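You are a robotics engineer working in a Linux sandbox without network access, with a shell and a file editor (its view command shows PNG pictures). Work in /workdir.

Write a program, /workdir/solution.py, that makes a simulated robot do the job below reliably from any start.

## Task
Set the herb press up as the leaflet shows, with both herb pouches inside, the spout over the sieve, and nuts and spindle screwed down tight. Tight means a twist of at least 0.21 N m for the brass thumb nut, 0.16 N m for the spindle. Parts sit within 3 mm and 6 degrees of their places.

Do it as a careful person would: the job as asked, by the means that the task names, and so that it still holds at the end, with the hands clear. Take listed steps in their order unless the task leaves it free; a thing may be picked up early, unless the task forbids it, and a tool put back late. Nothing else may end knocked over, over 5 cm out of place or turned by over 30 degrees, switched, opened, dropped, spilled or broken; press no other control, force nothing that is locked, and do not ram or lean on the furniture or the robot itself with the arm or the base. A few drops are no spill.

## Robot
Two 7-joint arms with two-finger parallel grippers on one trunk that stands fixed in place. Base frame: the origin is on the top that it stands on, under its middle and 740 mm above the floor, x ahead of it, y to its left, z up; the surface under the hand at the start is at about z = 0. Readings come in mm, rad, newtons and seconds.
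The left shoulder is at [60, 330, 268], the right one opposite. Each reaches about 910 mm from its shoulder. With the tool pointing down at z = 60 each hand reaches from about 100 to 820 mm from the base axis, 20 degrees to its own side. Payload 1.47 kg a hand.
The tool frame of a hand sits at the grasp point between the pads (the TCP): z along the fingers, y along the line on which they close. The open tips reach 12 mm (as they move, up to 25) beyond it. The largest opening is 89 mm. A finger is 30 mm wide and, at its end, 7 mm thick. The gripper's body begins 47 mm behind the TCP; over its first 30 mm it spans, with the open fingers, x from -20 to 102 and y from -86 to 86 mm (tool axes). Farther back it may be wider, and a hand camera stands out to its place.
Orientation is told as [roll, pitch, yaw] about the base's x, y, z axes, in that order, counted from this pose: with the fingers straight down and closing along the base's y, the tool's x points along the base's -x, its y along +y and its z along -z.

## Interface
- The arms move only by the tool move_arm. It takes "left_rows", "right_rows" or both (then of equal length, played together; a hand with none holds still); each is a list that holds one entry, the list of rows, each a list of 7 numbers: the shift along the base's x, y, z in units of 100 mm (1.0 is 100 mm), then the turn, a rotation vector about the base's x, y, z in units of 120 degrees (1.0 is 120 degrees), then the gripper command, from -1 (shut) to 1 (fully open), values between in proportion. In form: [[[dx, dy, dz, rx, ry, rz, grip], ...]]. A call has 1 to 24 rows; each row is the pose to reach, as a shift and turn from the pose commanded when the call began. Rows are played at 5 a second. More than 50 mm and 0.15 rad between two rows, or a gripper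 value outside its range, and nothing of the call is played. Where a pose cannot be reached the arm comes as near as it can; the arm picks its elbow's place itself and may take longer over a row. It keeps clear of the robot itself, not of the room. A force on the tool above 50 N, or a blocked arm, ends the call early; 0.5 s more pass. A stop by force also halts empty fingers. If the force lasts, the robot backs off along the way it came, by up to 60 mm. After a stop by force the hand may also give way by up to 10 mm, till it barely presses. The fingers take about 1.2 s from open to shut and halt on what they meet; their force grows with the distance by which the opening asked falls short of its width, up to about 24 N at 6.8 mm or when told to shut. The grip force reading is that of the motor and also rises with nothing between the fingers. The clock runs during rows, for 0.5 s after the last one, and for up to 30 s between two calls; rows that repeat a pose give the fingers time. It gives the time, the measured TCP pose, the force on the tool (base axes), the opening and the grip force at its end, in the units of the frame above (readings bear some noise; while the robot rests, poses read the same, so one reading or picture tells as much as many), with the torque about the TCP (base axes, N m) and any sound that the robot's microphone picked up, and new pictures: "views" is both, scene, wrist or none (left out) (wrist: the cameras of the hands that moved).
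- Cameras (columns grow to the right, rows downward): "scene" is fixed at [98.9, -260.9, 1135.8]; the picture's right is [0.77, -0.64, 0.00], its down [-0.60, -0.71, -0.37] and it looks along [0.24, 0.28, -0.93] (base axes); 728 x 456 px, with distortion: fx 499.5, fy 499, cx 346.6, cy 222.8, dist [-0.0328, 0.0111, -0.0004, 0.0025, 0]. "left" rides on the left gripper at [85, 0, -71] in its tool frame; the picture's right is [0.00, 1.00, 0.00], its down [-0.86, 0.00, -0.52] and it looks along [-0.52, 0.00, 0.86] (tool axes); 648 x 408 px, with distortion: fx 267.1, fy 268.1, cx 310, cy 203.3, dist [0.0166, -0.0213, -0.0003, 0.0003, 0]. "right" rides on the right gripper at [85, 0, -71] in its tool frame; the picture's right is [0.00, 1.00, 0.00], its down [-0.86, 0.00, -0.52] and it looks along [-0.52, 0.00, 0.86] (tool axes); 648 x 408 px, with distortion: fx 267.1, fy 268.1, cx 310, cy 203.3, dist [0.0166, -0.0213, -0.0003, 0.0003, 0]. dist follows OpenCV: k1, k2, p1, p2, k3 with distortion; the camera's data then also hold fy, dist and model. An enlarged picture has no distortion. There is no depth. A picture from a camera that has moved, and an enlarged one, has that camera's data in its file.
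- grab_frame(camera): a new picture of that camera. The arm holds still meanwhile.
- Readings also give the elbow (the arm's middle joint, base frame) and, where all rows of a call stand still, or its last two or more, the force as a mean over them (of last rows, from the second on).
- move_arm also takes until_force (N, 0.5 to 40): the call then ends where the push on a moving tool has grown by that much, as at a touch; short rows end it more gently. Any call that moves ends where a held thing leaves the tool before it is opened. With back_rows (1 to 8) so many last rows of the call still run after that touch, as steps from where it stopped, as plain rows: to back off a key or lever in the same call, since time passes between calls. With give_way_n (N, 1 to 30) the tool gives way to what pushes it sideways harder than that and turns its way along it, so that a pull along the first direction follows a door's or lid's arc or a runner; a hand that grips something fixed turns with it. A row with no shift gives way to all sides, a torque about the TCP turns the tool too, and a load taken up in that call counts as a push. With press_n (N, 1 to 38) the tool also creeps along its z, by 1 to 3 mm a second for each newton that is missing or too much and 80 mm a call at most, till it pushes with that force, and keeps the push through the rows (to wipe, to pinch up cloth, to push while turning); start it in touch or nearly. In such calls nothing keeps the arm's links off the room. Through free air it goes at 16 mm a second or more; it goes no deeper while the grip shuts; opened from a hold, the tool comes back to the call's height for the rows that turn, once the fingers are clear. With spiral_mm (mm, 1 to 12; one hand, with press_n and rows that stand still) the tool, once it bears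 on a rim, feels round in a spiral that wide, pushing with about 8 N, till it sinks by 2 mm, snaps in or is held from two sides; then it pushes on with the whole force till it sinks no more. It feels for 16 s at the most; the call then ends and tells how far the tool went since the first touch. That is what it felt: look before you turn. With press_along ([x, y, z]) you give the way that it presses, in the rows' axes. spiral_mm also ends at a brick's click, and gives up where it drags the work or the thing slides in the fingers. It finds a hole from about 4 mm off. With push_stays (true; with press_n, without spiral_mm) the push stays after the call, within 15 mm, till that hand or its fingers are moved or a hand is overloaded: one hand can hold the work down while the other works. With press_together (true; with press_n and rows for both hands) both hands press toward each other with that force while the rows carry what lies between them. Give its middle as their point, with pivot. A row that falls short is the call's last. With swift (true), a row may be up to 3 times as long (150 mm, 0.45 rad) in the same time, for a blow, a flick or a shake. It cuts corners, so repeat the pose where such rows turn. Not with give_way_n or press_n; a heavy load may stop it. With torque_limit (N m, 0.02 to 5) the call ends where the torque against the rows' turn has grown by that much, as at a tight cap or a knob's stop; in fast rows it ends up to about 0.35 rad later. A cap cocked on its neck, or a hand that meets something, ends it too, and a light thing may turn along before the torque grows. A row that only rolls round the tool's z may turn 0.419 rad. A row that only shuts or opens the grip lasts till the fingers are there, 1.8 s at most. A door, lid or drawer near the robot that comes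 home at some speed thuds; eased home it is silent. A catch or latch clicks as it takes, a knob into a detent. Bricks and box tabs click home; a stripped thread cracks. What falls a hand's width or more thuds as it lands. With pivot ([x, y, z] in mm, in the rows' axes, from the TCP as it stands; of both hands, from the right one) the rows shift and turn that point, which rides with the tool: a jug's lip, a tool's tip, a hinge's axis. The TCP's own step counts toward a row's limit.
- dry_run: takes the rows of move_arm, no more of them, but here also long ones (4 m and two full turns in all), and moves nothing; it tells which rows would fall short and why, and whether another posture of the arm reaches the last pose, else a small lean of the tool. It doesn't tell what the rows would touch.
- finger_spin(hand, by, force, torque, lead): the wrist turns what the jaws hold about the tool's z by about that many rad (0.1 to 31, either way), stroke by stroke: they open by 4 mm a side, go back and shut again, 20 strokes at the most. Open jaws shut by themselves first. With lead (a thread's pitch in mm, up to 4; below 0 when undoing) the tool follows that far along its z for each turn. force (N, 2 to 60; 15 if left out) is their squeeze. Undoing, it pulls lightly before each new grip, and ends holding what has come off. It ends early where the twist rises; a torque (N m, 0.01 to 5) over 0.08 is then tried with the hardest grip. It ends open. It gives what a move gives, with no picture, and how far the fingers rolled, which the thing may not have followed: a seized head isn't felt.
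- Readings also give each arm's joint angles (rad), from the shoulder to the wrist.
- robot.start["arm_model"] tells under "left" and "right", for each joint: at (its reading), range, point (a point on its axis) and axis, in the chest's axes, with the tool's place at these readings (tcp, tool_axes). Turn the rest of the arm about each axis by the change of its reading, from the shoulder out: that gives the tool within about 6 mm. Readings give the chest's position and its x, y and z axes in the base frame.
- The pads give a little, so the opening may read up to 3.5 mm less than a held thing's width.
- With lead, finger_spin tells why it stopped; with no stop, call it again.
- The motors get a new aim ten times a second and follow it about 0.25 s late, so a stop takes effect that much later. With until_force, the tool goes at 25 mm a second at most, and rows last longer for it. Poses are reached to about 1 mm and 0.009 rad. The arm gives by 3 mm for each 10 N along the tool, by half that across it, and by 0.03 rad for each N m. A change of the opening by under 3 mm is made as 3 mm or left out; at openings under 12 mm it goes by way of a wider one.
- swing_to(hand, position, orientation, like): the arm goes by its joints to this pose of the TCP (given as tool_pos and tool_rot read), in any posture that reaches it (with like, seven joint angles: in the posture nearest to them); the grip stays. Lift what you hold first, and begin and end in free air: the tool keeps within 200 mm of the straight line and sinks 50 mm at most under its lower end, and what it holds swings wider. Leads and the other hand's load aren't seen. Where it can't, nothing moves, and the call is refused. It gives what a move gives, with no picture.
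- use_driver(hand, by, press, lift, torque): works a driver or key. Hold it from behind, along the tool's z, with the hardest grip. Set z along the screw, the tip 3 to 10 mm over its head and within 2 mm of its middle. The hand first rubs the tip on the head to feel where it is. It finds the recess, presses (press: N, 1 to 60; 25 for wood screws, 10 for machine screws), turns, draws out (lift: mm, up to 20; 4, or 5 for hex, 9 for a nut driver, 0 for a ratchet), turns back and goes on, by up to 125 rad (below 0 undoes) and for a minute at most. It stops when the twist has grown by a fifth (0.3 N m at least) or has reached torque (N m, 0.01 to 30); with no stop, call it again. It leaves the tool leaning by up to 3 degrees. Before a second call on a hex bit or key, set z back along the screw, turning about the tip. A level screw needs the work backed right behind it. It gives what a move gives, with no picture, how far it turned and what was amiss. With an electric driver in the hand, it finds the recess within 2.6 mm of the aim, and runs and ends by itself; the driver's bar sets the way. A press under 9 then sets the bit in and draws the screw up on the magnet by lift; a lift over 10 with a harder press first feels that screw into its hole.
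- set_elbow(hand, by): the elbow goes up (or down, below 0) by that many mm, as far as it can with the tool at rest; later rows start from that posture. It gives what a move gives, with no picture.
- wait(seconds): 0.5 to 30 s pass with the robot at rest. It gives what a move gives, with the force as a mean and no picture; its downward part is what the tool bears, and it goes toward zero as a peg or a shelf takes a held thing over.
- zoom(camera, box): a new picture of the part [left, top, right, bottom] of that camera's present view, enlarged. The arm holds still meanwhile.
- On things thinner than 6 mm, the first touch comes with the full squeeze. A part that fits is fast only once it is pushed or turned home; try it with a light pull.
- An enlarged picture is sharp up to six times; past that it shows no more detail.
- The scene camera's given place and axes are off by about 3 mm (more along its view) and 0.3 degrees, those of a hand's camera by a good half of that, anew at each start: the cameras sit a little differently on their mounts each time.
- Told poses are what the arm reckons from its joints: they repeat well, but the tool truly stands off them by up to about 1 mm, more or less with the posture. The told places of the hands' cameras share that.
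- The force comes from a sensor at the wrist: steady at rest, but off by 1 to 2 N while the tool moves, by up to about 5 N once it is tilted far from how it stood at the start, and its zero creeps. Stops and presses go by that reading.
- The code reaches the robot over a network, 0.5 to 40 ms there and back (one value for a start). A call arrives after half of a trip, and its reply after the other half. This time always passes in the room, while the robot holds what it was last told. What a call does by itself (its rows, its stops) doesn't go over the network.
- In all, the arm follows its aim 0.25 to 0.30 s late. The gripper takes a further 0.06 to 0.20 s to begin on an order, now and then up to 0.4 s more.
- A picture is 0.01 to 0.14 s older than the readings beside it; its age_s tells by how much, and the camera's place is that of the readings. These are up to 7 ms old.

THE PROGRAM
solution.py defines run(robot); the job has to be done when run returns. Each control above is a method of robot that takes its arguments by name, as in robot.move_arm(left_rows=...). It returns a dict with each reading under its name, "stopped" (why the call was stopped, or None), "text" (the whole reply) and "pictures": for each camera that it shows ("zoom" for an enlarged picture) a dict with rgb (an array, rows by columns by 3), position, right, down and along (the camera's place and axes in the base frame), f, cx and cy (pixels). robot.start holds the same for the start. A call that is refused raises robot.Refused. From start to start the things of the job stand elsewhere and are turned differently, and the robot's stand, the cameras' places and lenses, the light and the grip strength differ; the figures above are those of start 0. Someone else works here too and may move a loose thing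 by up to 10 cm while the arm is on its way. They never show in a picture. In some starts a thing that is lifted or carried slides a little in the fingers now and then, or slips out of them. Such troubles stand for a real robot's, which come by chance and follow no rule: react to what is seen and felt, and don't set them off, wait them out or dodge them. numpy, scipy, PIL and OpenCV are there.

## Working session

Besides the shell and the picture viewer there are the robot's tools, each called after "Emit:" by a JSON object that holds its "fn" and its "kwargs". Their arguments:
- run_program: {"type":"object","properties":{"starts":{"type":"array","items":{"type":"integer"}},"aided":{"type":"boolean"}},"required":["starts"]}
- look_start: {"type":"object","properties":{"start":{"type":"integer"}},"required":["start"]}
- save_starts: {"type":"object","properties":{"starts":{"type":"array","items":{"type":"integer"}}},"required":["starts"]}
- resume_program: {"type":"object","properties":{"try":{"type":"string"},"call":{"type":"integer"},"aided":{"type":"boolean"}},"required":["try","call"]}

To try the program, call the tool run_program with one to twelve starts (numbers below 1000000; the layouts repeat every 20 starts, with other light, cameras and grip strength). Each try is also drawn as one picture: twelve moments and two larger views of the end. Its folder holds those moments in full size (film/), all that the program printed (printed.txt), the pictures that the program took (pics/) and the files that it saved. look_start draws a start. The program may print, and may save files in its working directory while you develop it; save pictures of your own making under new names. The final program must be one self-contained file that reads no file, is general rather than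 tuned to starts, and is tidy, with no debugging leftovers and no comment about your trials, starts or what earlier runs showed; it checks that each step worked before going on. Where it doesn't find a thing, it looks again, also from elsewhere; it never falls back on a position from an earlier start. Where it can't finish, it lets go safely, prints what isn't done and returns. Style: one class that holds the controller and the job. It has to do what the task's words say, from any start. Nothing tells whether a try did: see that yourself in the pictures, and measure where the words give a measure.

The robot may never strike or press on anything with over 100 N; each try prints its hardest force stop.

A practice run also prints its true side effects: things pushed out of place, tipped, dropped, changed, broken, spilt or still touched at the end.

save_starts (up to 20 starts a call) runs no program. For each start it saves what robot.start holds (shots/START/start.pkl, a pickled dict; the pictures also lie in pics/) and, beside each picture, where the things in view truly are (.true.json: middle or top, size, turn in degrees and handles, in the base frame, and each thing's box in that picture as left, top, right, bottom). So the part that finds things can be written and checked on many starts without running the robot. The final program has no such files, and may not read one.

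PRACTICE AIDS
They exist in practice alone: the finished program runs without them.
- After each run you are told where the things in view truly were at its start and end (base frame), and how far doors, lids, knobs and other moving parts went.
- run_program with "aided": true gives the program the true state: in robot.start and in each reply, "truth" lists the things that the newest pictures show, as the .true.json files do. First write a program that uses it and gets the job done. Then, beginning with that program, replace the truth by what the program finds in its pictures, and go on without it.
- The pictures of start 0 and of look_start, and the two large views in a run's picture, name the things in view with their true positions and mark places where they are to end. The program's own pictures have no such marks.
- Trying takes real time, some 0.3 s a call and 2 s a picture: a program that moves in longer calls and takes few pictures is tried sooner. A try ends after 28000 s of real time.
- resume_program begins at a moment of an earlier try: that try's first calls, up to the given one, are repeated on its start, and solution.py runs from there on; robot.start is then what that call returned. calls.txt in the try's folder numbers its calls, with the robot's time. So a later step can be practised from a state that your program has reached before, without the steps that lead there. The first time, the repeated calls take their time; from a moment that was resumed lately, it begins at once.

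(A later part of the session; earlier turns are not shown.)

```bash
cd /workdir; cat src/50_job.py
```

```text
    # ------------------------------------------------------------------ planning

    def options(self, hand, routes, points, opening, ignore):
        """The hand's options for routes at whose start its camera should see the points."""
        options = self.rate(hand, routes, opening, ignore=ignore, alone=True)
        screens = [solid for solid in self.screens(*ignore) if distance_to(solid, points[0]) < 110]
        for option in options:
            option.cost += 8 * hidden(screens, points, apply(option.route[0], self.lens[hand].seat[:3, 3]), 0).mean()
        return options

    def ways_to_take(self, hand, name, grasps, spare):
        """The hand's options for gripping a part, with the fingers opened so much wider than it."""
        place, shape = self.places[name], SHAPES[kind_of(name)]
        ways = list(itertools.product(grasps, HOLDS[kind_of(name)].twists if lean(place) < 0.5 else [np.eye(4)]))
        heights = apply(place, shape.bounds)[:, 2]
        rise = max(80 - heights.min(), heights.max() + 55 - (place @ grasps[0].tool)[2, 3])
        routes = [[shifted(place @ twist @ grasp.tool, share * rise * UP) for share in (1, 0.5, 0)] for grasp, twist in ways]
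        below = self.in_press if heights.min() > 10 else []
        options = self.options(hand, routes, apply(place, shape.patch[0, ::3]), grasps[0].width + spare,
                               (name, "bench", "block", *below) if heights.min() > 2 else (name, "bench"))
        for option in options:
            (option.grasp, option.twist), option.rise, option.spare = ways[option.index], rise, spare
        return options

    def ways_to_put(self, hand, name, grasps, step):
        """The hand's options for bringing a part that it holds by one of the grasps to one of the step's seats."""
        base, ways = self.places.get(step.base, np.eye(4)), list(itertools.product(grasps, step.seats))
        wait = (step.drop + step.depth + HOVER) * UP
        routes = [[shifted(base @ seat @ grasp.tool, lift) for lift in (wait + [step.aside, 0, 0], wait, step.drop * UP)]
                  for grasp, seat in ways]
        mouth = apply(base @ step.seat, ring(20, step.drop + step.depth + 1)[0, ::4])
        options = self.options(hand, routes, mouth, grasps[0].width + 10, (name, "bench", *self.in_press))
        for option in options:
            (option.grasp, option.seat), option.step = ways[option.index], step
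            option.cost += 3 * abs(option.joints[0, 6] + 2.5) if step.thread else 0     # a wrist wound back
        return options

    def plans(self, name, grasps, step, spare=16):
        """Pairs of a way to take the part and a way to put it down, the best first."""
        pairs = []
        for hand in HANDS:
            takes = self.ways_to_take(hand, name, grasps, spare)
            puts = self.ways_to_put(hand, name, grasps, step) if takes else []
            pairs += [(take, put) for take in takes for put in puts if take.grasp is put.grasp]
        return sorted(pairs, key=lambda pair: pair[0].cost + pair[1].cost + pair[0].grasp.cost
                      + 0.1 * np.abs(pair[0].joints[0] - pair[1].joints[0]).sum())

    def plans_ahead(self, name):
        """Plans that bring a part to its seat, or the lying spindle into the block's hole."""
        place = self.places[name]
        if name == "spindle" and lean(place) > 0.3:
            return self.plans(name, side_grasps(place, (0.8, 0.6, 1.0, 0.4)), INTO_HOLE, 18)
        return self.plans(name, upright_grasps(kind_of(name)), STEPS[name])

    def free_step(self, name):
        """A step whose seats are free spots of the bench, before or beside the press."""
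        shape, frame, screens = SHAPES[kind_of(name)], self.places["frame"][:3, 3], self.screens(name)
        spots, seats = grid((140, 300, 0), 20) + [370, frame[1] / 2, 0], []
        room = np.min([distance_to(solid, spots + 15 * UP) for solid in screens], axis=0)
        worth = np.minimum(room, 110) - 0.12 * np.linalg.norm(spots - frame, axis=1) + self.rng.uniform(0, 10, len(spots))
        for _ in range(4):
            spot = spots[worth.argmax()]
            worth[np.linalg.norm(spots - spot, axis=1) < 90] = -np.inf
            seats += [at(*spot) @ twist @ shape.rests[0] for twist in twists(8)]
        step = make_step(seats[0], seats[0][2, 3] + 55, 6, None, base=None)
        step.seats = [seat for seat in seats
                      if min(distance_to(solid, apply(seat, shape.bounds)).min() for solid in screens) > 18]
        return step

    def plan_relocation(self, name):
        """A plan that moves a part to a spot from where it can be brought ahead."""
        place, step = self.places[name], self.free_step(name)
        if name == "spindle":
            families = [side_grasps(place, (0, 0.3, -0.3, 0.6, -0.6)), side_grasps(place, (0, -0.3, -0.6), False)]
        else:
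            families = [upright_grasps(kind_of(name), (0, 0.15, -0.15, 0.3, -0.3, 0.5, -0.5))]
        for spare, grasps in itertools.product((16, 8), families):
            plans = self.plans(name, grasps, step, spare)
            for _ in range(8):
                if plans:
                    self.note(name, plans[0][1].seat)
                    useful = any(min(take.gap, 3 * put.gap) > 12 for take, put in self.plans_ahead(name))
                    self.note(name, place)
                    if useful:
                        return plans[0]
                    plans = [plan for plan in plans if plan[1].seat is not plans[0][1].seat]
        return None

    # ------------------------------------------------------------------ taking and placing

    def resight(self, name, way):
        """Check that the part is still where it was. Gives the tool's pose for gripping it."""
        place = self.sight_part(self.look(way.hand, apply(self.places[name], SHAPES[kind_of(name)].bounds), 20), name)
        if place is None:
            self.forget(name)
            raise RuntimeError("it is no longer where it was")
        self.note(name, place)
        return place @ way.twist @ way.grasp.tool

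    def take(self, name, way):
        """From over a part: look at it from close by, grip it and lift it."""
        hand, width = way.hand, way.grasp.width
        self.set_opening(hand, width + way.spare)
        grip = self.resight(name, way)
        self.glide(hand, shifted(grip, way.rise * UP))
        require(self.glide(hand, grip, until_force=5), "the fingers met something on the way down")
        closer = self.resight(name, way)
        if np.linalg.norm(closer[:3, 3] - grip[:3, 3]) > 1.5:
            require(self.glide(hand, closer, until_force=4), "the fingers met something beside it")
        self.set_opening(hand, width - 4 if kind_of(name) == "pouch" else 0)
        self.trace("   grip", self.opening(hand), self.reading[hand + "_finger_force"], self.force(hand), self.tool(hand)[:3, 3] - grip[:3, 3])
        place = np.linalg.inv(self.tool(hand)) @ self.places[name] @ way.twist
        place[1, 3] = np.linalg.inv(way.grasp.tool)[1, 3]
        self.forget(name)
        self.held = Rec(name=name, hand=hand, width=width, place=place)
        self.load[hand] = placed(place, SHAPES[kind_of(name)].solids)
        require(self.holding(), "the fingers did not close on it")
        require(self.nudge(hand, way.rise * UP) and self.holding(), "it slipped while it was lifted")
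        self.trace("   lifted", self.opening(hand), self.reading[hand + "_finger_force"], self.force(hand))

    def holding(self):
        """Whether the fingers stand as they do on the part that they took."""
        held = self.held
        under, over = (7, 4) if held.name == "spindle" else (3.5, 3)
        return -under < self.opening(held.hand) - held.width < over

    def line_up(self, way):
        """Sight the held part and its seat together. Gives the tool's pose for where the part is let go."""
        hand, step, shape = way.hand, way.step, SHAPES[kind_of(self.held.name)]
        base = self.places.get(step.base, np.eye(4))
        shot = self.look(hand, np.vstack([apply(self.tool(hand) @ self.held.place, shape.bounds),
                                          apply(base @ way.seat, ring(45, step.drop + step.depth)[0])]), 8)
        place = self.sight_load(shot)
        screens = placed(place, shape.solids)
        if step.base:
            base = self.sight_base(shot, step.base, screens)
        target = shifted(self.places.get(step.base, base) @ way.seat, (step.drop + base[2, 3]) * UP)
        if step.support in self.in_press:
            guess = shifted(self.places[step.support], base[2, 3] * UP)
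            support, score = self.sight(shot, step.support, [guess], 2.8, (1.5, 1.5, 0.3, 0.004, 0.004, 0.02),
                                        screens + self.screens(step.support))
            self.trace("  ", step.support, (np.linalg.inv(base) @ support)[:3, 3], round(score, 2))
            require(score > 0.4, f"the {step.support} does not show where it belongs")
            target[:2, 3] = support[:2, 3]
        if len(step.seats) > 2:
            target[:3, :3] = turn(np.cross(place[:3, 2], target[:3, 2])) @ place[:3, :3]
        return target @ np.linalg.inv(self.held.place)

    def lower(self, way, feel):
        """Bring the held part down, with a search by feel if asked for. True if it got into its seat."""
        hand, step = way.hand, way.step
        goal = self.line_up(way)
        self.glide(hand, shifted(goal, (step.depth + HOVER) * UP))
        beyond = 0 if step.drop and not step.thread else 3
        if self.glide(hand, shifted(goal, (step.depth + 4) * UP), until_force=4):
            self.glide(hand, shifted(goal, -beyond * UP), step=1.2, until_force=3)
        self.trace("   down", self.tool(hand)[:3, 3] - goal[:3, 3], self.force(hand), self.opening(hand))
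        require(self.holding(), "it slipped over its seat")
        if feel and self.tool(hand)[2, 3] > goal[2, 3] + step.slack:
            self.play(hand, 2 * [((0, 0, 0), (0, 0, 0))], press_n=5, spiral_mm=3, press_along=[0, 0, -1])
            self.trace("   spiral", self.tool(hand)[:3, 3] - goal[:3, 3])
        return self.tool(hand)[2, 3] < goal[2, 3] + step.slack

    def start_thread(self, hand):
        """Press the held part on its thread and turn it as far as the wrist goes. True if it then withstands a pull."""
        room = self.chains[hand].limits[6, 1] - 0.3 - self.joints(hand)[6]
        for _ in range(2):
            pivot = (self.tool(hand) @ self.held.place - self.tool(hand))[:3, 3]
            self.nudge(hand, (0, 0, 0), -room / 2 * UP, press_n=4, press_along=[0, 0, -1], pivot=pivot.tolist(),
                       torque_limit=0.15)
            self.trace("   turned", (self.tool(hand) @ self.held.place)[:3, 3], self.joints(hand)[6], self.force(hand), self.reading[hand + "_moment"])
        caught = not self.nudge(hand, 5 * UP, step=1, until_force=3)
        self.trace("   pulled", caught, (self.tool(hand) @ self.held.place)[:3, 3], self.force(hand))
        return caught

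    def let_go(self, rise):
        hand = self.held.hand
        self.set_opening(hand, self.opening(hand) + HOLDS[kind_of(self.held.name)].release)
        self.held = self.load[hand] = None
        self.nudge(hand, rise * UP)
        self.trace("   let go", self.opening(hand), self.force(hand))

    def put(self, way):
        """Carry the held part to its seat, set it in and draw the hand back."""
        hand, name, step = way.hand, self.held.name, way.step
        for attempt in range(3):
            self.travel(hand, way.joints[0])
            require(self.holding(), "it slipped on the way")
            if self.lower(way, feel=attempt > 0) and (not step.thread or self.start_thread(hand)):
                place = self.tool(hand) @ self.held.place
                self.let_go(min(step.depth, 15) + 45)
                return self.note(name, place if step.thread else shifted(place, -step.drop * UP))
            self.nudge(hand, (way.route[0] - self.tool(hand))[2, 3] * UP, until_force=8)
        raise RuntimeError("it does not go into its seat")

    def recover(self):
        """After a trouble: put down what is still held, and raise the hands."""
        if self.held:
            hand, name = self.held.hand, self.held.name
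            self.call("wait", seconds=1.0)
            self.last_seen[name] = self.tool(hand)[:3, 3]
            if not self.holding():
                self.let_go(0)
        for hand in HANDS:
            if self.tool(hand)[2, 3] < 110:
                self.nudge(hand, (110 - self.tool(hand)[2, 3]) * UP, until_force=8)
        if self.held:
            hand, name = self.held.hand, self.held.name
            grasp = Rec(tool=np.linalg.inv(self.held.place), width=self.held.width)
            upright = name == "spindle" and abs(grasp.tool[2, 2]) > 0.9
            ways = self.ways_to_put(hand, name, [grasp], INTO_HOLE if upright else self.free_step(name))
            require(ways, "there is no spot to put it down")
            way = min(ways, key=lambda way: way.cost)
            self.make_way(hand, way.joints)
            self.put(way)

    # ------------------------------------------------------------------ the job

    def check_seated(self, hand, name):
        """Make sure that a part sits in its seat; if it sits askew there, it stays noted where it is."""
        step = STEPS[name]
        heights = np.arange(0, step.drop + 4, 1.5) if step.thread else (0,)
        for attempt in range(3):
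            if attempt:
                seat = (self.places["frame"] @ step.seat)[:3, 3]
                hand = self.hover(seat, (max(seat[2] + 150, 240),))
            off = self.sight_seated(hand, name, heights)
            if off is not None:
                sunk = step.thread or abs(off[2, 3]) < 3
                if sunk and np.hypot(*off[:2, 3]) < 2.8 and lean(off) < 0.07 and (name != "pan" or abs(heading(off)) < 0.07):
                    return
        if off is None:
            self.forget(name)
        raise RuntimeError("it does not sit right")

    def install(self, name):
        """Put a part in its place, by way of the block's hole or a better spot if need be."""
        self.recover()
        for _ in range(4):
            if name not in self.places:
                self.look_for(name)
            plans = self.plans_ahead(name)
            plan = plans[0] if plans and plans[0][0].gap > 8 else self.plan_relocation(name) or next(iter(plans), None)
            require(plan, "no arm can take it")
            take, put = plan
            self.trace("take", name, take.hand, round(take.gap), round(put.gap), put.step.base, take.joints[0], put.joints[0])
            self.go(take.hand, np.vstack([take.joints, put.joints]))
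            self.take(name, take)
            self.put(put)
            if put.step is STEPS[name]:
                self.check_seated(put.hand, name)
                return self.in_press.append(name)
        raise RuntimeError("no arm can bring it to its seat")

    def tighten(self, name):
        """Screw a part whose thread has caught down tight."""
        step, hold, thread = STEPS[name], HOLDS[kind_of(name)], STEPS[name].thread
        grasp = upright_grasps(kind_of(name))[0].tool
        routes = [[shifted(self.places[name] @ twist @ grasp, lift * UP) for lift in (50, 0)] for twist in hold.twists]
        ways = [way for hand in HANDS for way in self.rate(hand, routes, hold.width + 14, ignore=self.in_press, alone=True)]
        require(ways, "no arm reaches it")
        way = min(ways, key=lambda way: way.cost)
        hand, rolled = way.hand, np.tile(way.joints[0], (5, 1))
        rolled[1:, 6] = (-3, -1, 1, 3)
        self.go(hand, rolled)
        self.set_opening(hand, hold.width + 14)
        height = self.places[name][2, 3] - step.seat[2, 3]
        require(self.sight_seated(hand, name, np.arange(-thread.leeway, height + 3, 1.5)) is not None, "it does not show")
        place = self.places[name]
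        grips = [at(*place[:3, 3], heading(place)) @ twist @ grasp for twist in hold.twists]
        grip = min(grips, key=lambda grip: np.linalg.norm(turn_between(self.tool(hand)[:3, :3], grip[:3, :3])))
        self.glide(hand, shifted(grip, 25 * UP))
        require(self.glide(hand, grip, until_force=5), "the fingers met something on the way down")
        for _ in range(4):
            stopped = self.call("finger_spin", hand=hand, by=25, force=20, torque=thread.torque, lead=thread.pitch)["stopped"]
            self.trace("   spun", self.tool(hand)[:3, 3], self.reading[hand + "_tool_rot"], self.opening(hand), self.reading["text"].split("\n")[-3:])
            if stopped:
                break
        self.aim[hand] = self.tool(hand)
        self.probe(hand, name)
        self.set_opening(hand, hold.width + 14)
        self.nudge(hand, 50 * UP)
        off = self.sight_seated(hand, name, np.arange(-thread.leeway, height + 3, 1.5))
        require(stopped and "twist" in stopped, "it did not come tight")
        require(off is not None and off[2, 3] < thread.leeway, "it binds before it is down")

    def persist(self, action, subject, tries=3):
        """Do something, and do it again while it goes wrong."""
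        for left in reversed(range(tries)):
            try:
                return action(subject)
            except RuntimeError as trouble:
                print(f"{subject}: {trouble}")
                self.trace("ERROR", subject, trouble)
                if not left:
                    raise

    def withdraw(self):
        """Bring both hands well clear of the press."""
        for hand in HANDS:
            if np.linalg.norm((self.tool(hand) - self.places["frame"])[:2, 3]) < 200:
                self.overview(hand, self.places["frame"][1, 3] + (300 if hand == "left" else -240), near=True)

    def run(self):
        undone = list(STEPS)
        try:
            self.survey()
            for name, step in STEPS.items():
                self.trace("STEP", name)
                self.persist(self.install, name, tries=6)
                if step.thread:
                    self.persist(self.tighten, name)
                undone.remove(name)
        except RuntimeError as trouble:
            print(f"Not done: {', '.join(undone)} ({trouble})")
        try:
            self.recover()
        except RuntimeError as trouble:
            print(f"A part could not be put down: {trouble}")
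        if "frame" in self.places:
            self.withdraw()
        if not undone:
            print("The herb press is set up and screwed down tight.")


def run(robot):
    HerbPress(robot).run()
```

```bash
cd /workdir; cat src/10_vision.py src/12_shapes.py
```

```text
# ---------------------------------------------------------------------- models and pictures

def strokes(points, directions):
    """Edge points, each with a second point a little farther along the edge."""
    return np.stack([points, points + 0.1 * directions / np.linalg.norm(directions, axis=-1, keepdims=True)])


def ring(radius, z, x=0, y=0, lobes=0.0):
    angles = np.linspace(0, 2 * np.pi, int(np.clip(2.6 * radius, 14, 90)), endpoint=False) + [[0], [1e-3]]
    radii = radius + lobes * np.cos(6 * angles)
    points = np.stack([x + radii * np.cos(angles), y + radii * np.sin(angles), np.full_like(angles, z)], -1)
    return strokes(points[0], points[1] - points[0])


def line(start, end):
    span = np.subtract(end, start)
    count = int(np.clip(np.linalg.norm(span) / 3, 2, 30))
    return strokes(start + span * ((np.arange(count) + 0.5) / count)[:, None], span)


def rectangle(xs, ys, z):
    corners = [(xs[0], ys[0], z), (xs[1], ys[0], z), (xs[1], ys[1], z), (xs[0], ys[1], z)]
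    return np.hstack([line(corners[i - 1], corners[i]) for i in range(4)])


def chord(start, ray, radius):
    """Where rays enter and leave an endless cylinder about the z axis."""
    a, b = (ray[:, :2] ** 2).sum(1) + 1e-12, (start[:, :2] * ray[:, :2]).sum(1)
    square = b * b - a * ((start[:, :2] ** 2).sum(1) - radius ** 2)
    half = np.where(square > 0, np.sqrt(np.abs(square)) / a, -np.inf)
    return -b / a - half, -b / a + half


def hidden(solids, points, eye, grow):
    """Which points the solids, grown by so much, hide from the eye."""
    result = np.zeros(len(points), bool)
    for solid in solids:
        start, ray = (points - solid.frame[:3, 3]) @ solid.frame[:3, :3], (eye - points) @ solid.frame[:3, :3]
        half = solid.half + grow
        cuts = (np.array([-half, half])[:, None] - start) / (ray + 1e-12)
        near, far = np.maximum(cuts.min(0).max(1), 0), np.minimum(cuts.max(0).min(1), 1)
        if solid.round:
            first, last = chord(start, ray, half[0])
            near, far = np.maximum(near, first), np.minimum(far, last)
        if solid.bore:
            first, last = chord(start, ray, solid.bore - grow)
            far[(first <= near) & (last >= far)] = -1
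        result |= near < far
    return result


def camera_pose(picture):
    axes = np.array([picture[key] for key in ("right", "down", "along")]).T
    return pose(Rotation.from_matrix(axes).as_matrix(), picture["position"])


def make_shot(picture, mount):
    """A picture with its camera, its colours (brightness, red, yellow) and the directions of its edges."""
    rgb = picture["rgb"].astype(np.float32)
    image = cv2.GaussianBlur(np.log(rgb + 25), (0, 0), 0.9)
    colour = np.log(cv2.GaussianBlur(rgb, (0, 0), 0.8) + 10) @ np.float32([[1 / 3, 1, 0], [1 / 3, -1, 1], [1 / 3, 0, -1]])
    grey = (np.abs(colour[..., 1]) < 0.17) & (np.abs(colour[..., 2] - 0.05) < 0.22) & (colour[..., 0] > 4.2)
    colour -= np.median(colour[grey][::7], axis=0) if grey.sum() > 1000 else np.float32([5, 0, 0.05])
    gx, gy = (cv2.Sobel(image, cv2.CV_32F, *order, scale=1 / 8) for order in ((1, 0), (0, 1)))
    power = (gx * gx + gy * gy).sum(2)
    field = np.dstack([(gx * gx - gy * gy).sum(2), 2 * (gx * gy).sum(2)])
    soft = sum((cv2.GaussianBlur(slope, (0, 0), 3) ** 2).sum(2) for slope in (gx, gy))
    sharp = (power - soft).clip(0) / (power + 5 * np.median(power) + 6e-5)
    field *= (sharp / (power + 1e-9))[..., None]
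    areas = [(-2 * colour[..., 0] - 0.9).clip(0, 1), cv2.GaussianBlur((np.sqrt(power) / 0.12).clip(0, 1) * sharp, (0, 0), 1.2)]
    told = camera_pose(picture)
    return Rec(told=told, camera=told @ mount, focal=picture["f"], centre=np.array([picture["cx"], picture["cy"]]),
               size=np.array(image.shape[1::-1]), image=image, colour=colour, field=field, areas=areas)


def project(shot, points):
    local = (points - shot.camera[:3, 3]) @ shot.camera[:3, :3]
    return local[..., :2] / np.maximum(local[..., 2:], 1e-3) * shot.focal + shot.centre


def in_view(shot, points, screens=()):
    pixels = project(shot, points)
    seen = ((pixels > 2) & (pixels < shot.size - 3)).all(1)
    seen[seen] = ~hidden([*shot.screens, *screens], points[seen], shot.camera[:3, 3], 0.8)
    return seen


def sample(image, pixels):
    """Values of the image at a table of pixels."""
    return np.concatenate([cv2.remap(image, part, None, cv2.INTER_LINEAR)
                           for part in np.array_split(pixels.astype(np.float32), len(pixels) // 30000 + 1)])


def visible_edges(shot, shape, place, screens=()):
    """The shape's edges that show in the picture, and what share they are of those that face the camera."""
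    eye = apply(np.linalg.inv(place), shot.camera[:3, 3])
    edges = list(shape.edges)
    for solid in shape.sides:
        x, y, _ = apply(np.linalg.inv(solid.frame), eye)
        radius, _, half = solid.half
        for sign in (1, -1) if np.hypot(x, y) > radius else ():
            angle = np.arctan2(y, x) + sign * np.arccos(radius / np.hypot(x, y))
            x0, y0 = radius * np.cos(angle), radius * np.sin(angle)
            edges.append(apply(solid.frame, line((x0, y0, -half), (x0, y0, half))))
    edges = np.hstack(edges)
    edges = edges[:, ~hidden(shape.solids, edges[0], eye, -0.35)]
    seen = in_view(shot, apply(place, edges[0]), screens)
    return edges[:, seen], seen.mean()


def edge_score(shot, edges, shifts, blur=0.0):
    """How well the picture's edges follow these (-1 to 1), for each shift of them; blur is in mm."""
    first, second = project(shot, edges)
    angle = 2 * np.arctan2(*(second - first).T[::-1])
    spread = blur * shot.focal / np.linalg.norm(edges[0].mean(0) - shot.camera[:3, 3])
    field = cv2.GaussianBlur(shot.field, (0, 0), spread) if spread > 1 else shot.field
    values = sample(field, project(shot, edges[0] + shifts[:, None]))
    return -(values[..., 0] * np.cos(angle) + values[..., 1] * np.sin(angle)).mean(1)


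def colour_score(shot, shape, points):
    """How well the picture has the shape's colour (0 to 1) at each row of points."""
    values = sample(shot.colour, project(shot, points))
    outside = np.maximum(shape.colour[0] - values, values - shape.colour[1]).clip(0) / [0.2, 0.05, 0.08]
    return np.exp(-(outside ** 2).sum(2)).mean(1)


def area_score(shot, shape, place, shifts, screens):
    """How dark and how ribbed the picture is where the shape is so (0 to 1), for each shift."""
    total = np.zeros(len(shifts))
    for image, (points, covers) in zip(shot.areas, shape.areas):
        points = apply(place, points)
        seen = in_view(shot, points, [*screens, *placed(place, covers)])
        values = sample(image, project(shot, points + shifts[:, None]))
        total += np.where(seen, values, 0.5).mean(1) / 2
    return total


def grid(reach, step):
    """Shifts along x, y and z within the given reach for each."""
    ticks = [np.arange(-(r // step), r // step + 1) * step for r in reach]
    return np.stack(np.meshgrid(*ticks, indexing="ij"), -1).reshape(-1, 3)


def search(shot, shape, places, reach, step, screens=()):
    """The best of the places, each tried all over a grid."""
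    shifts, best, best_score = grid(reach, step), places[0], -np.inf
    for place in places:
        edges, _ = visible_edges(shot, shape, place, screens)
        if edges.shape[1] > 10:
            scores = edge_score(shot, apply(place, edges), shifts, step / 3)
            scores += area_score(shot, shape, place, shifts, screens)
            if scores.max() > best_score:
                best, best_score = shifted(place, shifts[scores.argmax()]), scores.max()
    return best


def nearest_edges(shot, edges, reach):
    """For each edge point: its normal in the picture, how far off the picture's edge lies and if there is one."""
    first, second = project(shot, edges)
    along = (second - first) / np.linalg.norm(second - first, axis=1, keepdims=True).clip(1e-9)
    normal = along[:, ::-1] * [1, -1]
    ticks = np.arange(-reach - 1, reach + 1.1, 0.5)
    across = first[:, None] + ticks[:, None] * normal[:, None]
    profile = sum(sample(shot.image, across + side * along[:, None]) for side in (-1.5, 0, 1.5)) / 3
    slope = np.linalg.norm(profile[:, 2:] - profile[:, :-2], axis=2)
    before, middle, after, ticks = slope[:, :-2], slope[:, 1:-1], slope[:, 2:], ticks[2:-2]
    worth = ((middle >= before) & (middle > after)) * np.minimum(middle, 0.08) * np.exp(-1.4 * (ticks / reach) ** 2)
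    pick = np.arange(len(first)), worth.argmax(1)
    bend = np.minimum(before[pick] - 2 * middle[pick] + after[pick], -1e-9)
    found = (worth[pick] > 0) & (middle[pick] > 0.016)
    return normal, np.where(found, ticks[pick[1]] + 0.25 * (before[pick] - after[pick]) / bend, 0), found


def fit(shots, shape, place, spread, screens=(), mount_spread=(1e-4,) * 6, pivot=None):
    """Fit the shape's place to the pictures' edges; spread is how far it may be off: x, y, z, turns about the pivot.

    With mount_spread the camera's seat on the hand is fitted as well, and the shots' cameras follow it.
    """
    middle = apply(place, shape.middle) if pivot is None else pivot
    prior = 1 / np.array([*spread, *mount_spread]) ** 2
    start, cameras, change = place, [shot.camera for shot in shots], np.zeros(12)
    for reach in (5, 3.5, 2.5, 2, 1.5):
        rates, misses = [np.zeros((0, 12))], [np.zeros(0)]
        for shot in shots:
            edges = apply(place, visible_edges(shot, shape, place, screens)[0])
            if edges.shape[1]:
                normal, offset, found = nearest_edges(shot, edges, reach)
                local = apply(np.linalg.inv(shot.camera), edges[0])
                push = np.column_stack([normal, -(normal * local[:, :2]).sum(1) / local[:, 2]])
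                push *= shot.focal / local[:, 2:]
                world = push @ shot.camera[:3, :3].T
                rates.append(np.hstack([world, np.cross(edges[0] - middle, world), -push, -np.cross(local, push)])[found])
                misses.append(offset[found])
        rates, misses, step = np.vstack(rates), np.concatenate(misses), np.zeros(12)
        for _ in range(6):
            weights = 0.3 / (1 + ((misses - rates @ step) / (reach / 2.5)) ** 2) ** 2
            step = np.linalg.solve(rates.T @ (rates * weights[:, None]) + np.diag(prior),
                                   rates.T @ (weights * misses) - prior * change)
        change += step
        axes = turn(change[3:6])
        place = pose(axes, middle + change[:3] - axes @ middle) @ start
        for shot, camera in zip(shots, cameras):
            shot.camera = camera @ pose(turn(change[9:]), change[6:9])
    return place


def judge(shot, shape, place, screens=()):
    """How well the picture bears out the shape at that place (0 to 1), and how much of it is in view."""
    edges, share = visible_edges(shot, shape, place, screens)
    if edges.shape[1] < 12:
        return 0.0, 0.0
    edges = apply(place, edges)
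    still = np.zeros((1, 3))
    score = np.sqrt(nearest_edges(shot, edges, 1.5)[2].mean() * edge_score(shot, edges, still)[0].clip(0))
    if shape.areas:
        score = (score + area_score(shot, shape, place, still, screens)[0]) / 1.8
    return float(score), share


def make_shape(solids, edges, sides=None, colour=None, patch=None, turns=0, rests=(np.eye(4),), perches=(),
               areas=(), middle=None):
    """A thing's model, standing upright on the origin.

    solids hide and obstruct; edges, and the outlines of the round sides, are what pictures show of it;
    areas, if given, are points that look dark and points that look ribbed, each with what may cover them.
    Its colour shows along the patch. It looks the same after each whole turn / turns (0: after any turn).
    rests are the ways it lies on the bench, perches those on the wooden block.
    """
    bounds = np.vstack([surface_points(solid, 10) for solid in solids])
    return Rec(solids=solids, edges=edges, sides=[s for s in solids if s.round] if sides is None else sides,
               colour=np.array(colour, float), patch=patch, turns=turns, rests=rests, perches=perches, areas=areas,
               middle=(bounds.min(0) + bounds.max(0)) / 2 if middle is None else middle, bounds=bounds)


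# Lowest and highest brightness, redness and yellowness, against the bench.
GREY = (-0.5, -0.08, -0.13), (0.8, 0.04, 0.04)
WHITE = (-0.05, -0.06, -0.10), (1.2, 0.05, 0.04)
BLACK = (-2.5, -0.10, -0.16), (-0.68, 0.05, 0.04)
RED = (-1.1, 0.45, -0.15), (0.2, 1.6, 0.25)
OLIVE = (-0.65, 0.06, 0.20), (0.05, 0.13, 0.36)
BRASS = (-0.8, 0.10, 0.55), (0.7, 0.32, 1.3)
GREEN = (-1.0, -0.55, 0.02), (-0.1, -0.22, 0.20)

POST_Y, BEAKER_X = 68.0, -79.4
SPOUT = pose(turn([0, np.pi / 2 + 0.19, 0]), [46, 0, 10])
LUGS = [pose(yawed(np.pi / 6 + k * np.pi / 3), [0, 0, 0]) for k in range(6)]
LOBES = [cylinder(5, (71.5, 86.5), 20.8 * np.cos(k * np.pi / 3), 20.8 * np.sin(k * np.pi / 3)) for k in range(6)]
SHANK = cylinder(5.5, (2, 71.5))
BOARD = pose(turn([0, 0.484, 0]), [0, 0, 0])

# What to keep clear of, from the press: the back wall, the left wall, the display stand and its steps.
ROOM = [box((353, 900), (-2000, 2000), (0, 2000)), box((-2000, 900), (600, 1200), (0, 2000)),
        box((-130, 110), (-1500, -488), (0, 22)), box((80, 110), (-1500, -488), (0, 90)),
        box((-130, 110), (-1500, -545), (0, 160))]

FIXTURES = {"leaflet": Rec(near=(150, -270, 0), reach=(60, 90, 0)), "block": Rec(near=(90, -290, 0), reach=(45, 45, 0))}


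def lying(tilt, height):
    """The spindle on its side with the middle of its knob over the origin and its tip toward x."""
    axes = turn([0, -tilt, 0]) @ yawed(np.pi / 2)
    return pose(axes, height * UP - axes @ (79 * UP))


def raised(height):
    return pose(np.eye(3), height * UP)


SHAPES = {
    "frame": make_shape(
        [box((-110, 55), (-88, 88), (0, 12)), cylinder(47.3, (12, 64.5)), cylinder(52, (57, 69), bore=48),
         cylinder(27, (12, 18), x=BEAKER_X, bore=24),
         *(cylinder(radius, zs, y=y) for y in (POST_Y, -POST_Y) for radius, zs in ((8, (12, 165)), (3.8, (165, 190))))],
        [ring(52.1, 68.9), ring(48.4, 68.9), ring(47.2, 64.9), rectangle((-110, 55), (-88, 88), 12),
         ring(27, 17.8, x=BEAKER_X), ring(24.1, 17.6, x=BEAKER_X), ring(23.1, 14.1, x=BEAKER_X),
         *(ring(radius, z, y=y) for y in (POST_Y, -POST_Y) for radius, z in ((8, 165), (3, 190)))],
        sides=[cylinder(radius, zs, y=y) for y in (POST_Y, -POST_Y) for radius, zs in ((8, (30, 165)), (3.8, (167, 188)))],
        colour=GREEN, patch=ring(40, 64), turns=1),
    "block": make_shape(
        [box((-20, 20), (-25, 125), (0, 30))],
        [ring(7, 30), *(rectangle((-20, 20), (-25, 125), z) for z in (0, 29.5)),
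         *(line((x, y, 0), (x, y, 30)) for x in (-20, 20) for y in (-25, 125))]),
    "leaflet": make_shape(
        [box((0, 3), (-210, 210), (0, 300), BOARD), box((60, 200), (-210, 210), (0, 110))],
        [apply(BOARD, line((0, y0, z0), (0, y1, z1))) for y0, z0, y1, z1 in
         ((-210, 3.5, 0, 3.5), (0, 3.5, 210, 3.5), (-210, 3, -210, 150), (210, 3, 210, 150),
          (-84, 14, -84, 85), (-157, 14, -157, 85), (-84, 85, -157, 85))]),
    "beaker": make_shape(
        [cylinder(22, (0, 36), bore=19.3)], [ring(22, 36), ring(19.3, 36), ring(22, 1.5)],
        colour=WHITE, patch=ring(20.6, 36)),
    "sieve": make_shape(
        [cylinder(23.4, (9, 21), bore=20.8), cylinder(20.8, (9, 12), bore=15.4), cylinder(18, (0, 9), bore=15.4)],
        [ring(23.4, 21), ring(20.8, 21), ring(23.4, 9.6), ring(15.4, 12)], sides=[cylinder(23.4, (9, 21))],
        colour=RED, patch=ring(22, 21)),
    "pan": make_shape(
        [cylinder(46, (0, 24), bore=43.25), cylinder(43.25, (0, 3)), cylinder(4, (0, 31), frame=SPOUT)],
        [ring(45.95, 24), ring(43.3, 24), ring(46, 0.5), ring(2.9, 9.3), apply(SPOUT, ring(4, 31)),
         *(apply(lug, rectangle((31, 34), (-3.5, 3.5), 8.2)) for lug in LUGS)],
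        sides=[cylinder(46, (0, 24))] + 3 * [cylinder(4, (2, 31), frame=SPOUT)],
        colour=GREY, patch=ring(44.6, 24), turns=1),
    "disc": make_shape(
        [cylinder(24.5, (0, 9), bore=3.6)], [ring(24.5, 9), ring(24.5, 0.9), ring(3.6, 9)],
        colour=BLACK, patch=ring(21, 9)),
    "sleeve": make_shape(
        [cylinder(29, (0, 62), bore=25.7)], [ring(29, 62), ring(25.7, 62), ring(29, 0)],
        colour=GREY, patch=ring(27.3, 62)),
    "pouch": make_shape(
        [cylinder(23.1, (2, 17.5))], [ring(22.9, 17.5), ring(22.9, 2)], colour=OLIVE, patch=ring(18, 20)),
    "plunger": make_shape(
        [cylinder(25.1, (0, 7.7)), cylinder(11, (7.7, 36))], [ring(25.1, 7.7), ring(25.1, 0), ring(10.6, 36)],
        colour=WHITE, patch=ring(20, 7.7)),
    "crossbar": make_shape(
        [box((-14, 14), (-85, 85), (0, 16))],
        [ring(12.1, 16), ring(6.35, 16), rectangle((-14, 14), (-85, 85), 16), rectangle((-14, 14), (-85, 85), 0),
         ring(4.5, 16, y=POST_Y), ring(4.5, 16, y=-POST_Y)],
        colour=GREEN, patch=ring(15, 16), turns=2),
    "nut": make_shape(
        [cylinder(14.7, (5, 16), bore=4.35), cylinder(8, (0, 5))], [ring(14.35, 15.8), ring(14.7, 5.2), ring(4.35, 16)],
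        sides=[cylinder(14.7, (5, 15))], colour=BRASS, patch=ring(11, 16), perches=(raised(30),)),
    "spindle": make_shape(
        [SHANK, cylinder(21.3, (71.5, 86.5)), *LOBES], [ring(23.4, 86.5, lobes=2.2), ring(23.6, 71.2, lobes=2.2)] + 2 * [ring(5.3, 1)],
        sides=[SHANK, *LOBES], colour=BLACK, patch=ring(6, 79), turns=1,
        areas=((np.vstack([ring(21.5, z, lobes=2)[0, ::2] for z in (71, 87)]), []),
               (line((0, 0, 0), (0, 0, 56))[0], [cylinder(23, (70, 88))])),
        rests=(lying(np.pi / 2, 22.5),), perches=(raised(4),), middle=79 * UP),
}


def sightings(shot, kind, rest, spots, screens, most=4):
    """Where the picture shows something like this kind of thing, resting so on one of the spots."""
    shape, found, upright = SHAPES[kind], [], rest[2, 2] > 0.9
    patch = apply(rest, shape.patch[0, ::len(shape.patch[0]) // 12])
    spots = spots[in_view(shot, spots + patch.mean(0))]
    for points, least in ((patch[::3], 0.2), (patch, 0.5)):
        scores = colour_score(shot, shape, points + spots[:, None]) if len(spots) else np.zeros(0)
        spots, scores = spots[scores > least], scores[scores > least]
    if len(spots) and kind != "spindle":
        rims = edge_score(shot, apply(rest, shape.edges[0][:, ::2]), spots, 1.2)
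        spots, scores = spots[rims > 0.15], (scores + rims)[rims > 0.15]
    for _ in range(most):
        if not len(spots):
            break
        gaps = np.linalg.norm(spots - spots[scores.argmax()], axis=1)
        spot = spots[(gaps < 22) & (scores > scores.max() - 0.12)].mean(0)
        spots, scores = spots[gaps > 30], scores[gaps > 30]
        if not in_view(shot, patch + spot, screens).any():
            continue
        near = [solid for solid in screens if hidden([solid], spot[None], shot.camera[:3, 3], 130)[0]]
        place = shifted(rest, spot)
        if shape.turns:
            angles = np.arange(0, 2 * np.pi / (6 if upright and kind == "spindle" else shape.turns), 0.09)
            reach = 12 if kind == "spindle" else 3
            place = search(shot, shape, [pose(yawed(a), spot) @ rest for a in angles], (reach, reach, 0), 3,
                           near if shape.areas else ())
        place = search(shot, shape, [place], (6, 6, 0), 1.5, near)
        tilt = 0.1 if kind == "spindle" else 0.002
        place = fit([shot], shape, place, (5, 5, 0.7, tilt, tilt, 0.1 if shape.turns else 1e-4), near)
        score, share = judge(shot, shape, place, near)
        tint = colour_score(shot, shape, apply(place, shape.patch[:1]))[0]
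        if share > 0.5:
            found.append(Rec(kind=kind, place=place, eye=shot.camera[:3, 3],
                             score=score * min(1, 0.5 + 0.7 * tint) * (0.6 + 0.4 * share)))
    return found


def overlaps(sighting, kind, place):
    """Whether the sighting lay inside a thing of that kind at that place, or mostly on it as its camera saw it."""
    rays = apply(sighting.place, SHAPES[sighting.kind].patch[0]) - sighting.eye
    ground = sighting.eye - rays * sighting.eye[2] / rays[:, 2:]
    solids = [Rec(**{**vars(solid), "bore": 0}) for solid in placed(place, SHAPES[kind].solids)]
    middle = apply(sighting.place, SHAPES[sighting.kind].middle) * [1, 1, 0] + (place[2, 3] + 3) * UP
    return hidden(solids, ground, sighting.eye, 3).mean() > 0.5 or min(distance_to(s, middle) for s in solids) < 5


def kind_of(name):
    return name.split()[0]
```

```bash
cd /workdir; cat src/30_survey.py src/40_sight.py
```

```text
    # ------------------------------------------------------------------ looking

    def note(self, name, place):
        self.places[name], self.last_seen[name] = place, apply(place, SHAPES[kind_of(name)].middle)
        self.solids[name] = placed(place, SHAPES[kind_of(name)].solids)

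    def forget(self, name):
        self.places.pop(name, None)
        self.solids.pop(name, None)

    def screens(self, *but):
        """All known solids but those of the named things."""
        return [solid for name, solids in self.solids.items() if name not in but for solid in solids]

    def snap(self, hand, window):
        """A shot of that window of the hand camera's view."""
        picture = self.call("zoom", camera=hand, box=[round(float(v)) for v in window])["pictures"]["zoom"]
        shot = make_shot(picture, self.mount[hand])
        shot.hand, shot.tool = hand, shot.told @ np.linalg.inv(self.lens[hand].seat)
        shot.screens = placed(shot.tool, hand_solids(self.opening(hand))[:-2])
        self.keep("snap", shot, picture)
        return shot

    def look(self, hand, points, margin=14):
        """A shot that is filled by the points, with a margin in mm."""
        lens = self.lens[hand]
        view = Rec(camera=self.tool(hand) @ lens.seat, focal=lens.focal, centre=lens.centre)
        pixels = project(view, (points[:, None] + margin * np.vstack([np.eye(3), -np.eye(3)])).reshape(-1, 3))
        low, high = pixels.min(0).clip(0, lens.size), pixels.max(0).clip(0, lens.size)
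        finest = lens.focal / np.linalg.norm(points.mean(0) - view.camera[:3, 3]) / 3.5     # 3.5 pixels a mm
        size = lens.size * np.clip(((high - low) / lens.size).max(), min(max(finest, 0.25), 1), 1)
        corner = ((low + high - size) / 2).clip(0, lens.size - size)
        return self.snap(hand, [*corner, *(corner + size)])

    def overview(self, hand, y, near, jitter=0.0):
        """Two wide shots from high above, of the bench near the robot or of its far part."""
        x, z, pitch = (320, 350, 0.55) if near else (360, 380, 0.0)
        origin = np.array([x, y, z]) + jitter * self.rng.uniform(-1, 1, 3) * [1, 1, 0]
        routes = [[pose(yawed(a) @ turn([0, pitch, 0]) @ DOWNWARD, origin)] for a in np.linspace(-0.45, 0.45, 7)]
        self.solids["anything"] = [box((100, 700), (-700, 700), (0, 165))]
        options = self.rate(hand, routes, self.opening(hand), alone=True)
        try:
            require(options, "no posture")
            self.go(hand, options[0].joints)
        except RuntimeError:
            return []
        finally:
            del self.solids["anything"]
        width, height = self.lens[hand].size
        return [self.snap(hand, [left * width, 0, (left + 0.57) * width, 0.64 * height]) for left in (0, 0.43)]

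    def overviews(self, jitter=0.0):
        sides = {"right": -230, "left": self.places["frame"][1, 3] + 270}
        return [shot for near in (False, True) for hand in sides for shot in self.overview(hand, sides[hand], near, jitter)]

    def find(self, shots, names, least=0.5):
        """Find the named things in the shots, the surest first. Gives the names that are still missing."""
        for name in names:
            self.forget(name)
        screens, bench = self.screens(), grid((380, 720, 0), 3) + [380, 40, 0]
        block = bench[distance_to(self.solids["block"][0], bench) < 1] if "block" in self.solids else bench[:0]
        for solid in screens:
            bench = bench[distance_to(solid, bench + 5 * UP) > 10]
        found = [sighting for kind in dict.fromkeys(map(kind_of, names))
                 for rests, spots in ((SHAPES[kind].rests, bench), (SHAPES[kind].perches, block))
                 for rest in rests for shot in shots for sighting in sightings(shot, kind, rest, spots, screens)]
        missing = list(names)
        while found := [s for s in found if s.score > least and s.kind in map(kind_of, missing)]:
            best = max(found, key=lambda sighting: sighting.score)
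            name = next(name for name in missing if kind_of(name) == best.kind)
            self.note(name, best.place)
            self.trace("found", name, best.place[:3, 3], round(best.score, 2))
            missing.remove(name)
            found = [s for s in found if s is not best and not overlaps(s, best.kind, best.place)]
        return missing

    def find_fixture(self, shots, kind):
        """Find the leaflet or the block, which stand to the right of the press. False if no shot shows it."""
        shape, screens, results = SHAPES[kind], self.screens(kind), []
        guess = apply(self.places["frame"], FIXTURES[kind].near)
        for shot in shots:
            if in_view(shot, guess[None]).all():
                place = search(shot, shape, [pose(yawed(a), guess) for a in np.arange(-0.14, 0.15, 0.02)],
                               FIXTURES[kind].reach, 3, screens)
                place = fit([shot], shape, place, (4, 4, 0.5, 0.002, 0.002, 0.03), screens)
                score, share = judge(shot, shape, place, screens)
                results.append((score * min(1, 2 * share), place))
        score, place = max(results, key=lambda result: result[0], default=(0, None))
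        if score > 0.5:
            self.trace("found", kind, place[:3, 3], round(score, 2))
            self.note(kind, place)
        return score > 0.5

    def calibrate(self, hand):
        """Learn the camera's seat on the hand from shots of the frame with the wrist rolled three ways."""
        frame, shape, screens = self.places["frame"], SHAPES["frame"], self.screens("frame")
        routes = [[frame @ pose(yawed(a) @ DOWNWARD, (-15, 0, 250))] for a in np.arange(0, 6.2, 0.8)]
        options = self.rate(hand, routes, self.opening(hand), alone=True)
        require(options, f"the {hand} arm cannot reach the press")
        joints, shots = options[0].joints[0].copy(), []
        for roll in np.array([2.1, 0, -2.1]) * np.copysign(1, self.joints(hand)[6]):
            joints[6] = roll
            self.go(hand, joints[None])
            shots.append(self.look(hand, apply(frame, shape.bounds[shape.bounds[:, 2] < 70]), 4))
        guesses = [shifted(frame, z * UP) for z in np.arange(-9, 10, 1.5)]
        seen = [fit([shot], shape, search(shot, shape, guesses, (12, 12, 0), 1.5, screens),
                    (3, 3, 3, 0.01, 0.01, 0.02), screens) for shot in shots]
        rates = np.vstack([np.hstack([np.eye(3)[:, :2], -shot.camera[:3, :3]]) for shot in shots])
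        x, y, *offset = np.linalg.lstsq(rates, np.concatenate([place[:3, 3] for place in seen]), rcond=None)[0]
        frame = pose(yawed(np.mean([heading(place) for place in seen])), (x, y, 0))
        for shot in shots:
            shot.camera = shot.camera @ pose(np.eye(3), offset)
        for _ in range(2):
            frame = fit(shots, shape, frame, (3, 3, 0.2, 0.002, 0.002, 0.01), screens, (2, 2, 2, 0.005, 0.005, 0.005))
        scores = [judge(shot, shape, frame, screens)[0] for shot in shots]
        self.trace("calibrated", hand, frame[:3, 3], turn_between(np.eye(3), frame[:3, :3]) * 57.3, np.round(scores, 2))
        [self.keep("calib", shot, [("frame", frame)]) for shot in shots]
        require(np.mean(scores) > 0.6, f"the {hand} camera does not make out the frame")
        self.mount[hand] = np.linalg.inv(shots[0].told) @ shots[0].camera
        self.trace("mount", self.mount[hand][:3, 3], turn_between(np.eye(3), self.mount[hand][:3, :3]) * 57.3)
        self.note("frame", pose(yawed(heading(frame)), frame[:3, 3] * [1, 1, 0]))

    def survey(self):
        """Find the press and what stands round it, calibrate both cameras on it, and find the parts."""
        shots = []
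        self.solids["room"] = [box((-2000, 2000), (480, 1200), (0, 2000))]
        for hand, y in (("right", -230), ("right", -60), ("left", 200)):
            shots += self.overview(hand, y, near=False)
            if not self.find(shots[-2:], ["frame"], 0.55):
                break
        require("frame" in self.places, "the press frame was not found")
        self.solids["room"] = placed(self.places["frame"], ROOM)
        shots += self.overview("right", -230, near=True)
        for near in (False, True):
            shots += self.overview("left", self.places["frame"][1, 3] + 270, near)
        for kind in FIXTURES:
            found = self.find_fixture(shots, kind) or self.find_fixture(self.overviews(60), kind)
            require(found, f"the {kind} was not found")
        for hand in HANDS:
            self.persist(self.calibrate, hand)
        for shot in shots:
            shot.camera = shot.told @ self.mount[shot.hand]
        self.find_fixture(shots, "block")
        if self.find(shots, list(STEPS)):
            self.find(shots + self.overviews(70), list(STEPS))

    # ------------------------------------------------------------------ close looks

    def sight(self, shot, name, guesses, reach, spread, screens, pivot=None):
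        """The place of a thing that the shot shows near one of the guesses, and how well it shows there."""
        shape = SHAPES[kind_of(name)]
        place = search(shot, shape, guesses, (reach, reach, 0), reach / 7, screens)
        spread = (*spread[:5], spread[5] if shape.turns else 1e-4)
        place = fit([shot], shape, place, spread, screens, pivot=pivot)
        self.keep("sight", shot, [(name, place)])
        return place, judge(shot, shape, place, screens)[0]

    def sight_base(self, shot, base, screens):
        """Where the shot shows the frame or the block. What is in the press is noted as moving with the frame."""
        known = self.places[base]
        seen, score = self.sight(shot, base, [known], 3.5 if base == "frame" else 7, (1.5, 1.5, 0.7, 0.002, 0.002, 0.01),
                                 screens + self.screens(base))
        self.trace("  ", base, seen[:3, 3] - known[:3, 3], round(score, 2))
        if score < 0.5:
            return known
        moved = at(*seen[:2, 3], 0, heading(seen)) @ np.linalg.inv(known)
        for name in [base] + (self.in_press if base == "frame" else []):
            self.note(name, moved @ self.places[name])
        return seen

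    def sight_part(self, shot, name):
        """Where the shot shows a loose part that was known before, or None."""
        known, screens = self.places[name], self.screens(name)
        if name != "spindle":
            tilt = 0.05 if lean(known) > 0.03 else 0.003
            place, score = self.sight(shot, name, [known], 8.4, (3, 3, 1, tilt, tilt, 0.06), screens)
        elif lean(known) < 0.3:
            hole = apply(self.sight_base(shot, "block", []), 17 * UP)
            guesses = [at(*hole[:2], 4, heading(known) + a) for a in np.arange(-0.5, 0.55, 0.1)]
            place = search(shot, SHAPES[name], guesses, (8, 8, 0), 1, screens)
            slant = turn(np.cross(UP, place[:3, 3] - hole) / 66)
            guess = pose(slant, hole - slant @ hole) @ at(*hole[:2], 4, heading(place))
            place, score = self.sight(shot, name, [guess], 0.7, (0.4, 0.4, 0.7, 0.05, 0.05, 0.1), screens, hole)
        else:
            knob = at(*apply(known, 79 * UP))
            guesses = [knob @ at(0, 0, 0, yaw) @ np.linalg.inv(knob) @ known @ at(0, 0, 0, roll)
                       for yaw in np.arange(-0.12, 0.13, 0.04) for roll in (0, -0.26, 0.26, 0.52)]
            place, score = self.sight(shot, name, guesses, 7, (3, 3, 1.5, 0.1, 0.1, 0.1), screens)
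        self.trace("   seen", place[:3, 3], place[:3, 3] - known[:3, 3], round(lean(place), 3), round(score, 2))
        return place if score > 0.5 else None

    def sight_load(self, shot):
        """Where the shot shows the held part: as it was gripped, unless it has slid or swung in the fingers."""
        held, spread = self.held, (1.5, 1.5, 1.2, 0.03, 0.03, 0.03)
        rolls = np.arange(-0.5, 0.55, 0.1) if held.name == "spindle" else [0]
        place, score = self.sight(shot, held.name, [shot.tool @ held.place @ at(0, 0, 0, a) for a in rolls], 2.1, spread, [])
        pads = shot.tool @ raised(12)
        slid = [shifted(pads @ pose(turn([0, swing, 0]), (0, 0, 0)) @ np.linalg.inv(pads) @ place, -sunk * UP)
                for swing in np.arange(-0.3, 0.31, 0.05) for sunk in range(-3, 13, 3)]
        other, other_score = self.sight(shot, held.name, slid, 8.4, spread, [])
        if other_score > score + 0.04:
            place, score = other, other_score
        change = np.linalg.inv(shot.tool) @ place
        self.trace("   load", change[:3, 3] - held.place[:3, 3], turn_between(held.place[:3, :3], change[:3, :3]) * 57.3, round(score, 2), round(other_score, 2))
        require(score > 0.42, "it does not show in the fingers")
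        held.place = change
        self.load[held.hand] = placed(change, SHAPES[kind_of(held.name)].solids)
        return place

    def sight_seated(self, hand, name, heights):
        """Look at a part in the press. Gives how it stands off its seat, or None if it does not show."""
        step, shape = STEPS[name], SHAPES[kind_of(name)]
        place = self.places["frame"] @ step.seat
        self.note(name, place)
        shot = self.look(hand, np.vstack([apply(shifted(place, z * UP), shape.bounds) for z in heights]
                                         + [apply(self.places["frame"], ring(50, 65)[0])]), 8)
        seat = self.sight_base(shot, "frame", []) @ step.seat
        rolls = np.arange(0, 1, 0.13) if name == "spindle" else [0]
        seen, score = self.sight(shot, name, [seat @ at(0, 0, z, a) for z in heights for a in rolls], 2.8,
                                 (1.5, 1.5, 2, 0.02, 0.02, 0.05), self.screens(name))
        off = np.linalg.inv(seat) @ seen
        self.trace("   seated", name, off[:3, 3], turn_between(np.eye(3), off[:3, :3]) * 57.3, round(score, 2))
        self.note(name, self.places["frame"] @ step.seat @ off)
        return off if score > 0.42 else None

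    def hover(self, spot, heights):
        """Bring whichever hand suits over a spot. Gives that hand."""
        routes = [[pose(yawed(a) @ turn([0, tilt, 0]) @ DOWNWARD, (*spot[:2], z))]
                  for a in np.arange(0, 6.2, 0.5) for z in heights for tilt in (0, 0.3)]
        options = [option for hand in HANDS for option in self.rate(hand, routes, self.opening(hand), alone=True)[:1]]
        require(options, "no arm reaches over it")
        option = min(options, key=lambda option: option.cost)
        self.go(option.hand, option.joints)
        return option.hand

    def look_for(self, name):
        """Find a part again: from over the spot where it was, else all over the bench."""
        if name in self.last_seen:
            spot = self.last_seen.pop(name) * [1, 1, 0]
            if not self.find([self.look(self.hover(spot, (240, 290)), spot[None], 140)], [name], 0.62):
                return
        loose = [other for other in STEPS if other not in self.in_press]
        for jitter in (20, 90):
            if name not in self.find(self.overviews(jitter), loose):
                return
        raise RuntimeError("it was not found")
```

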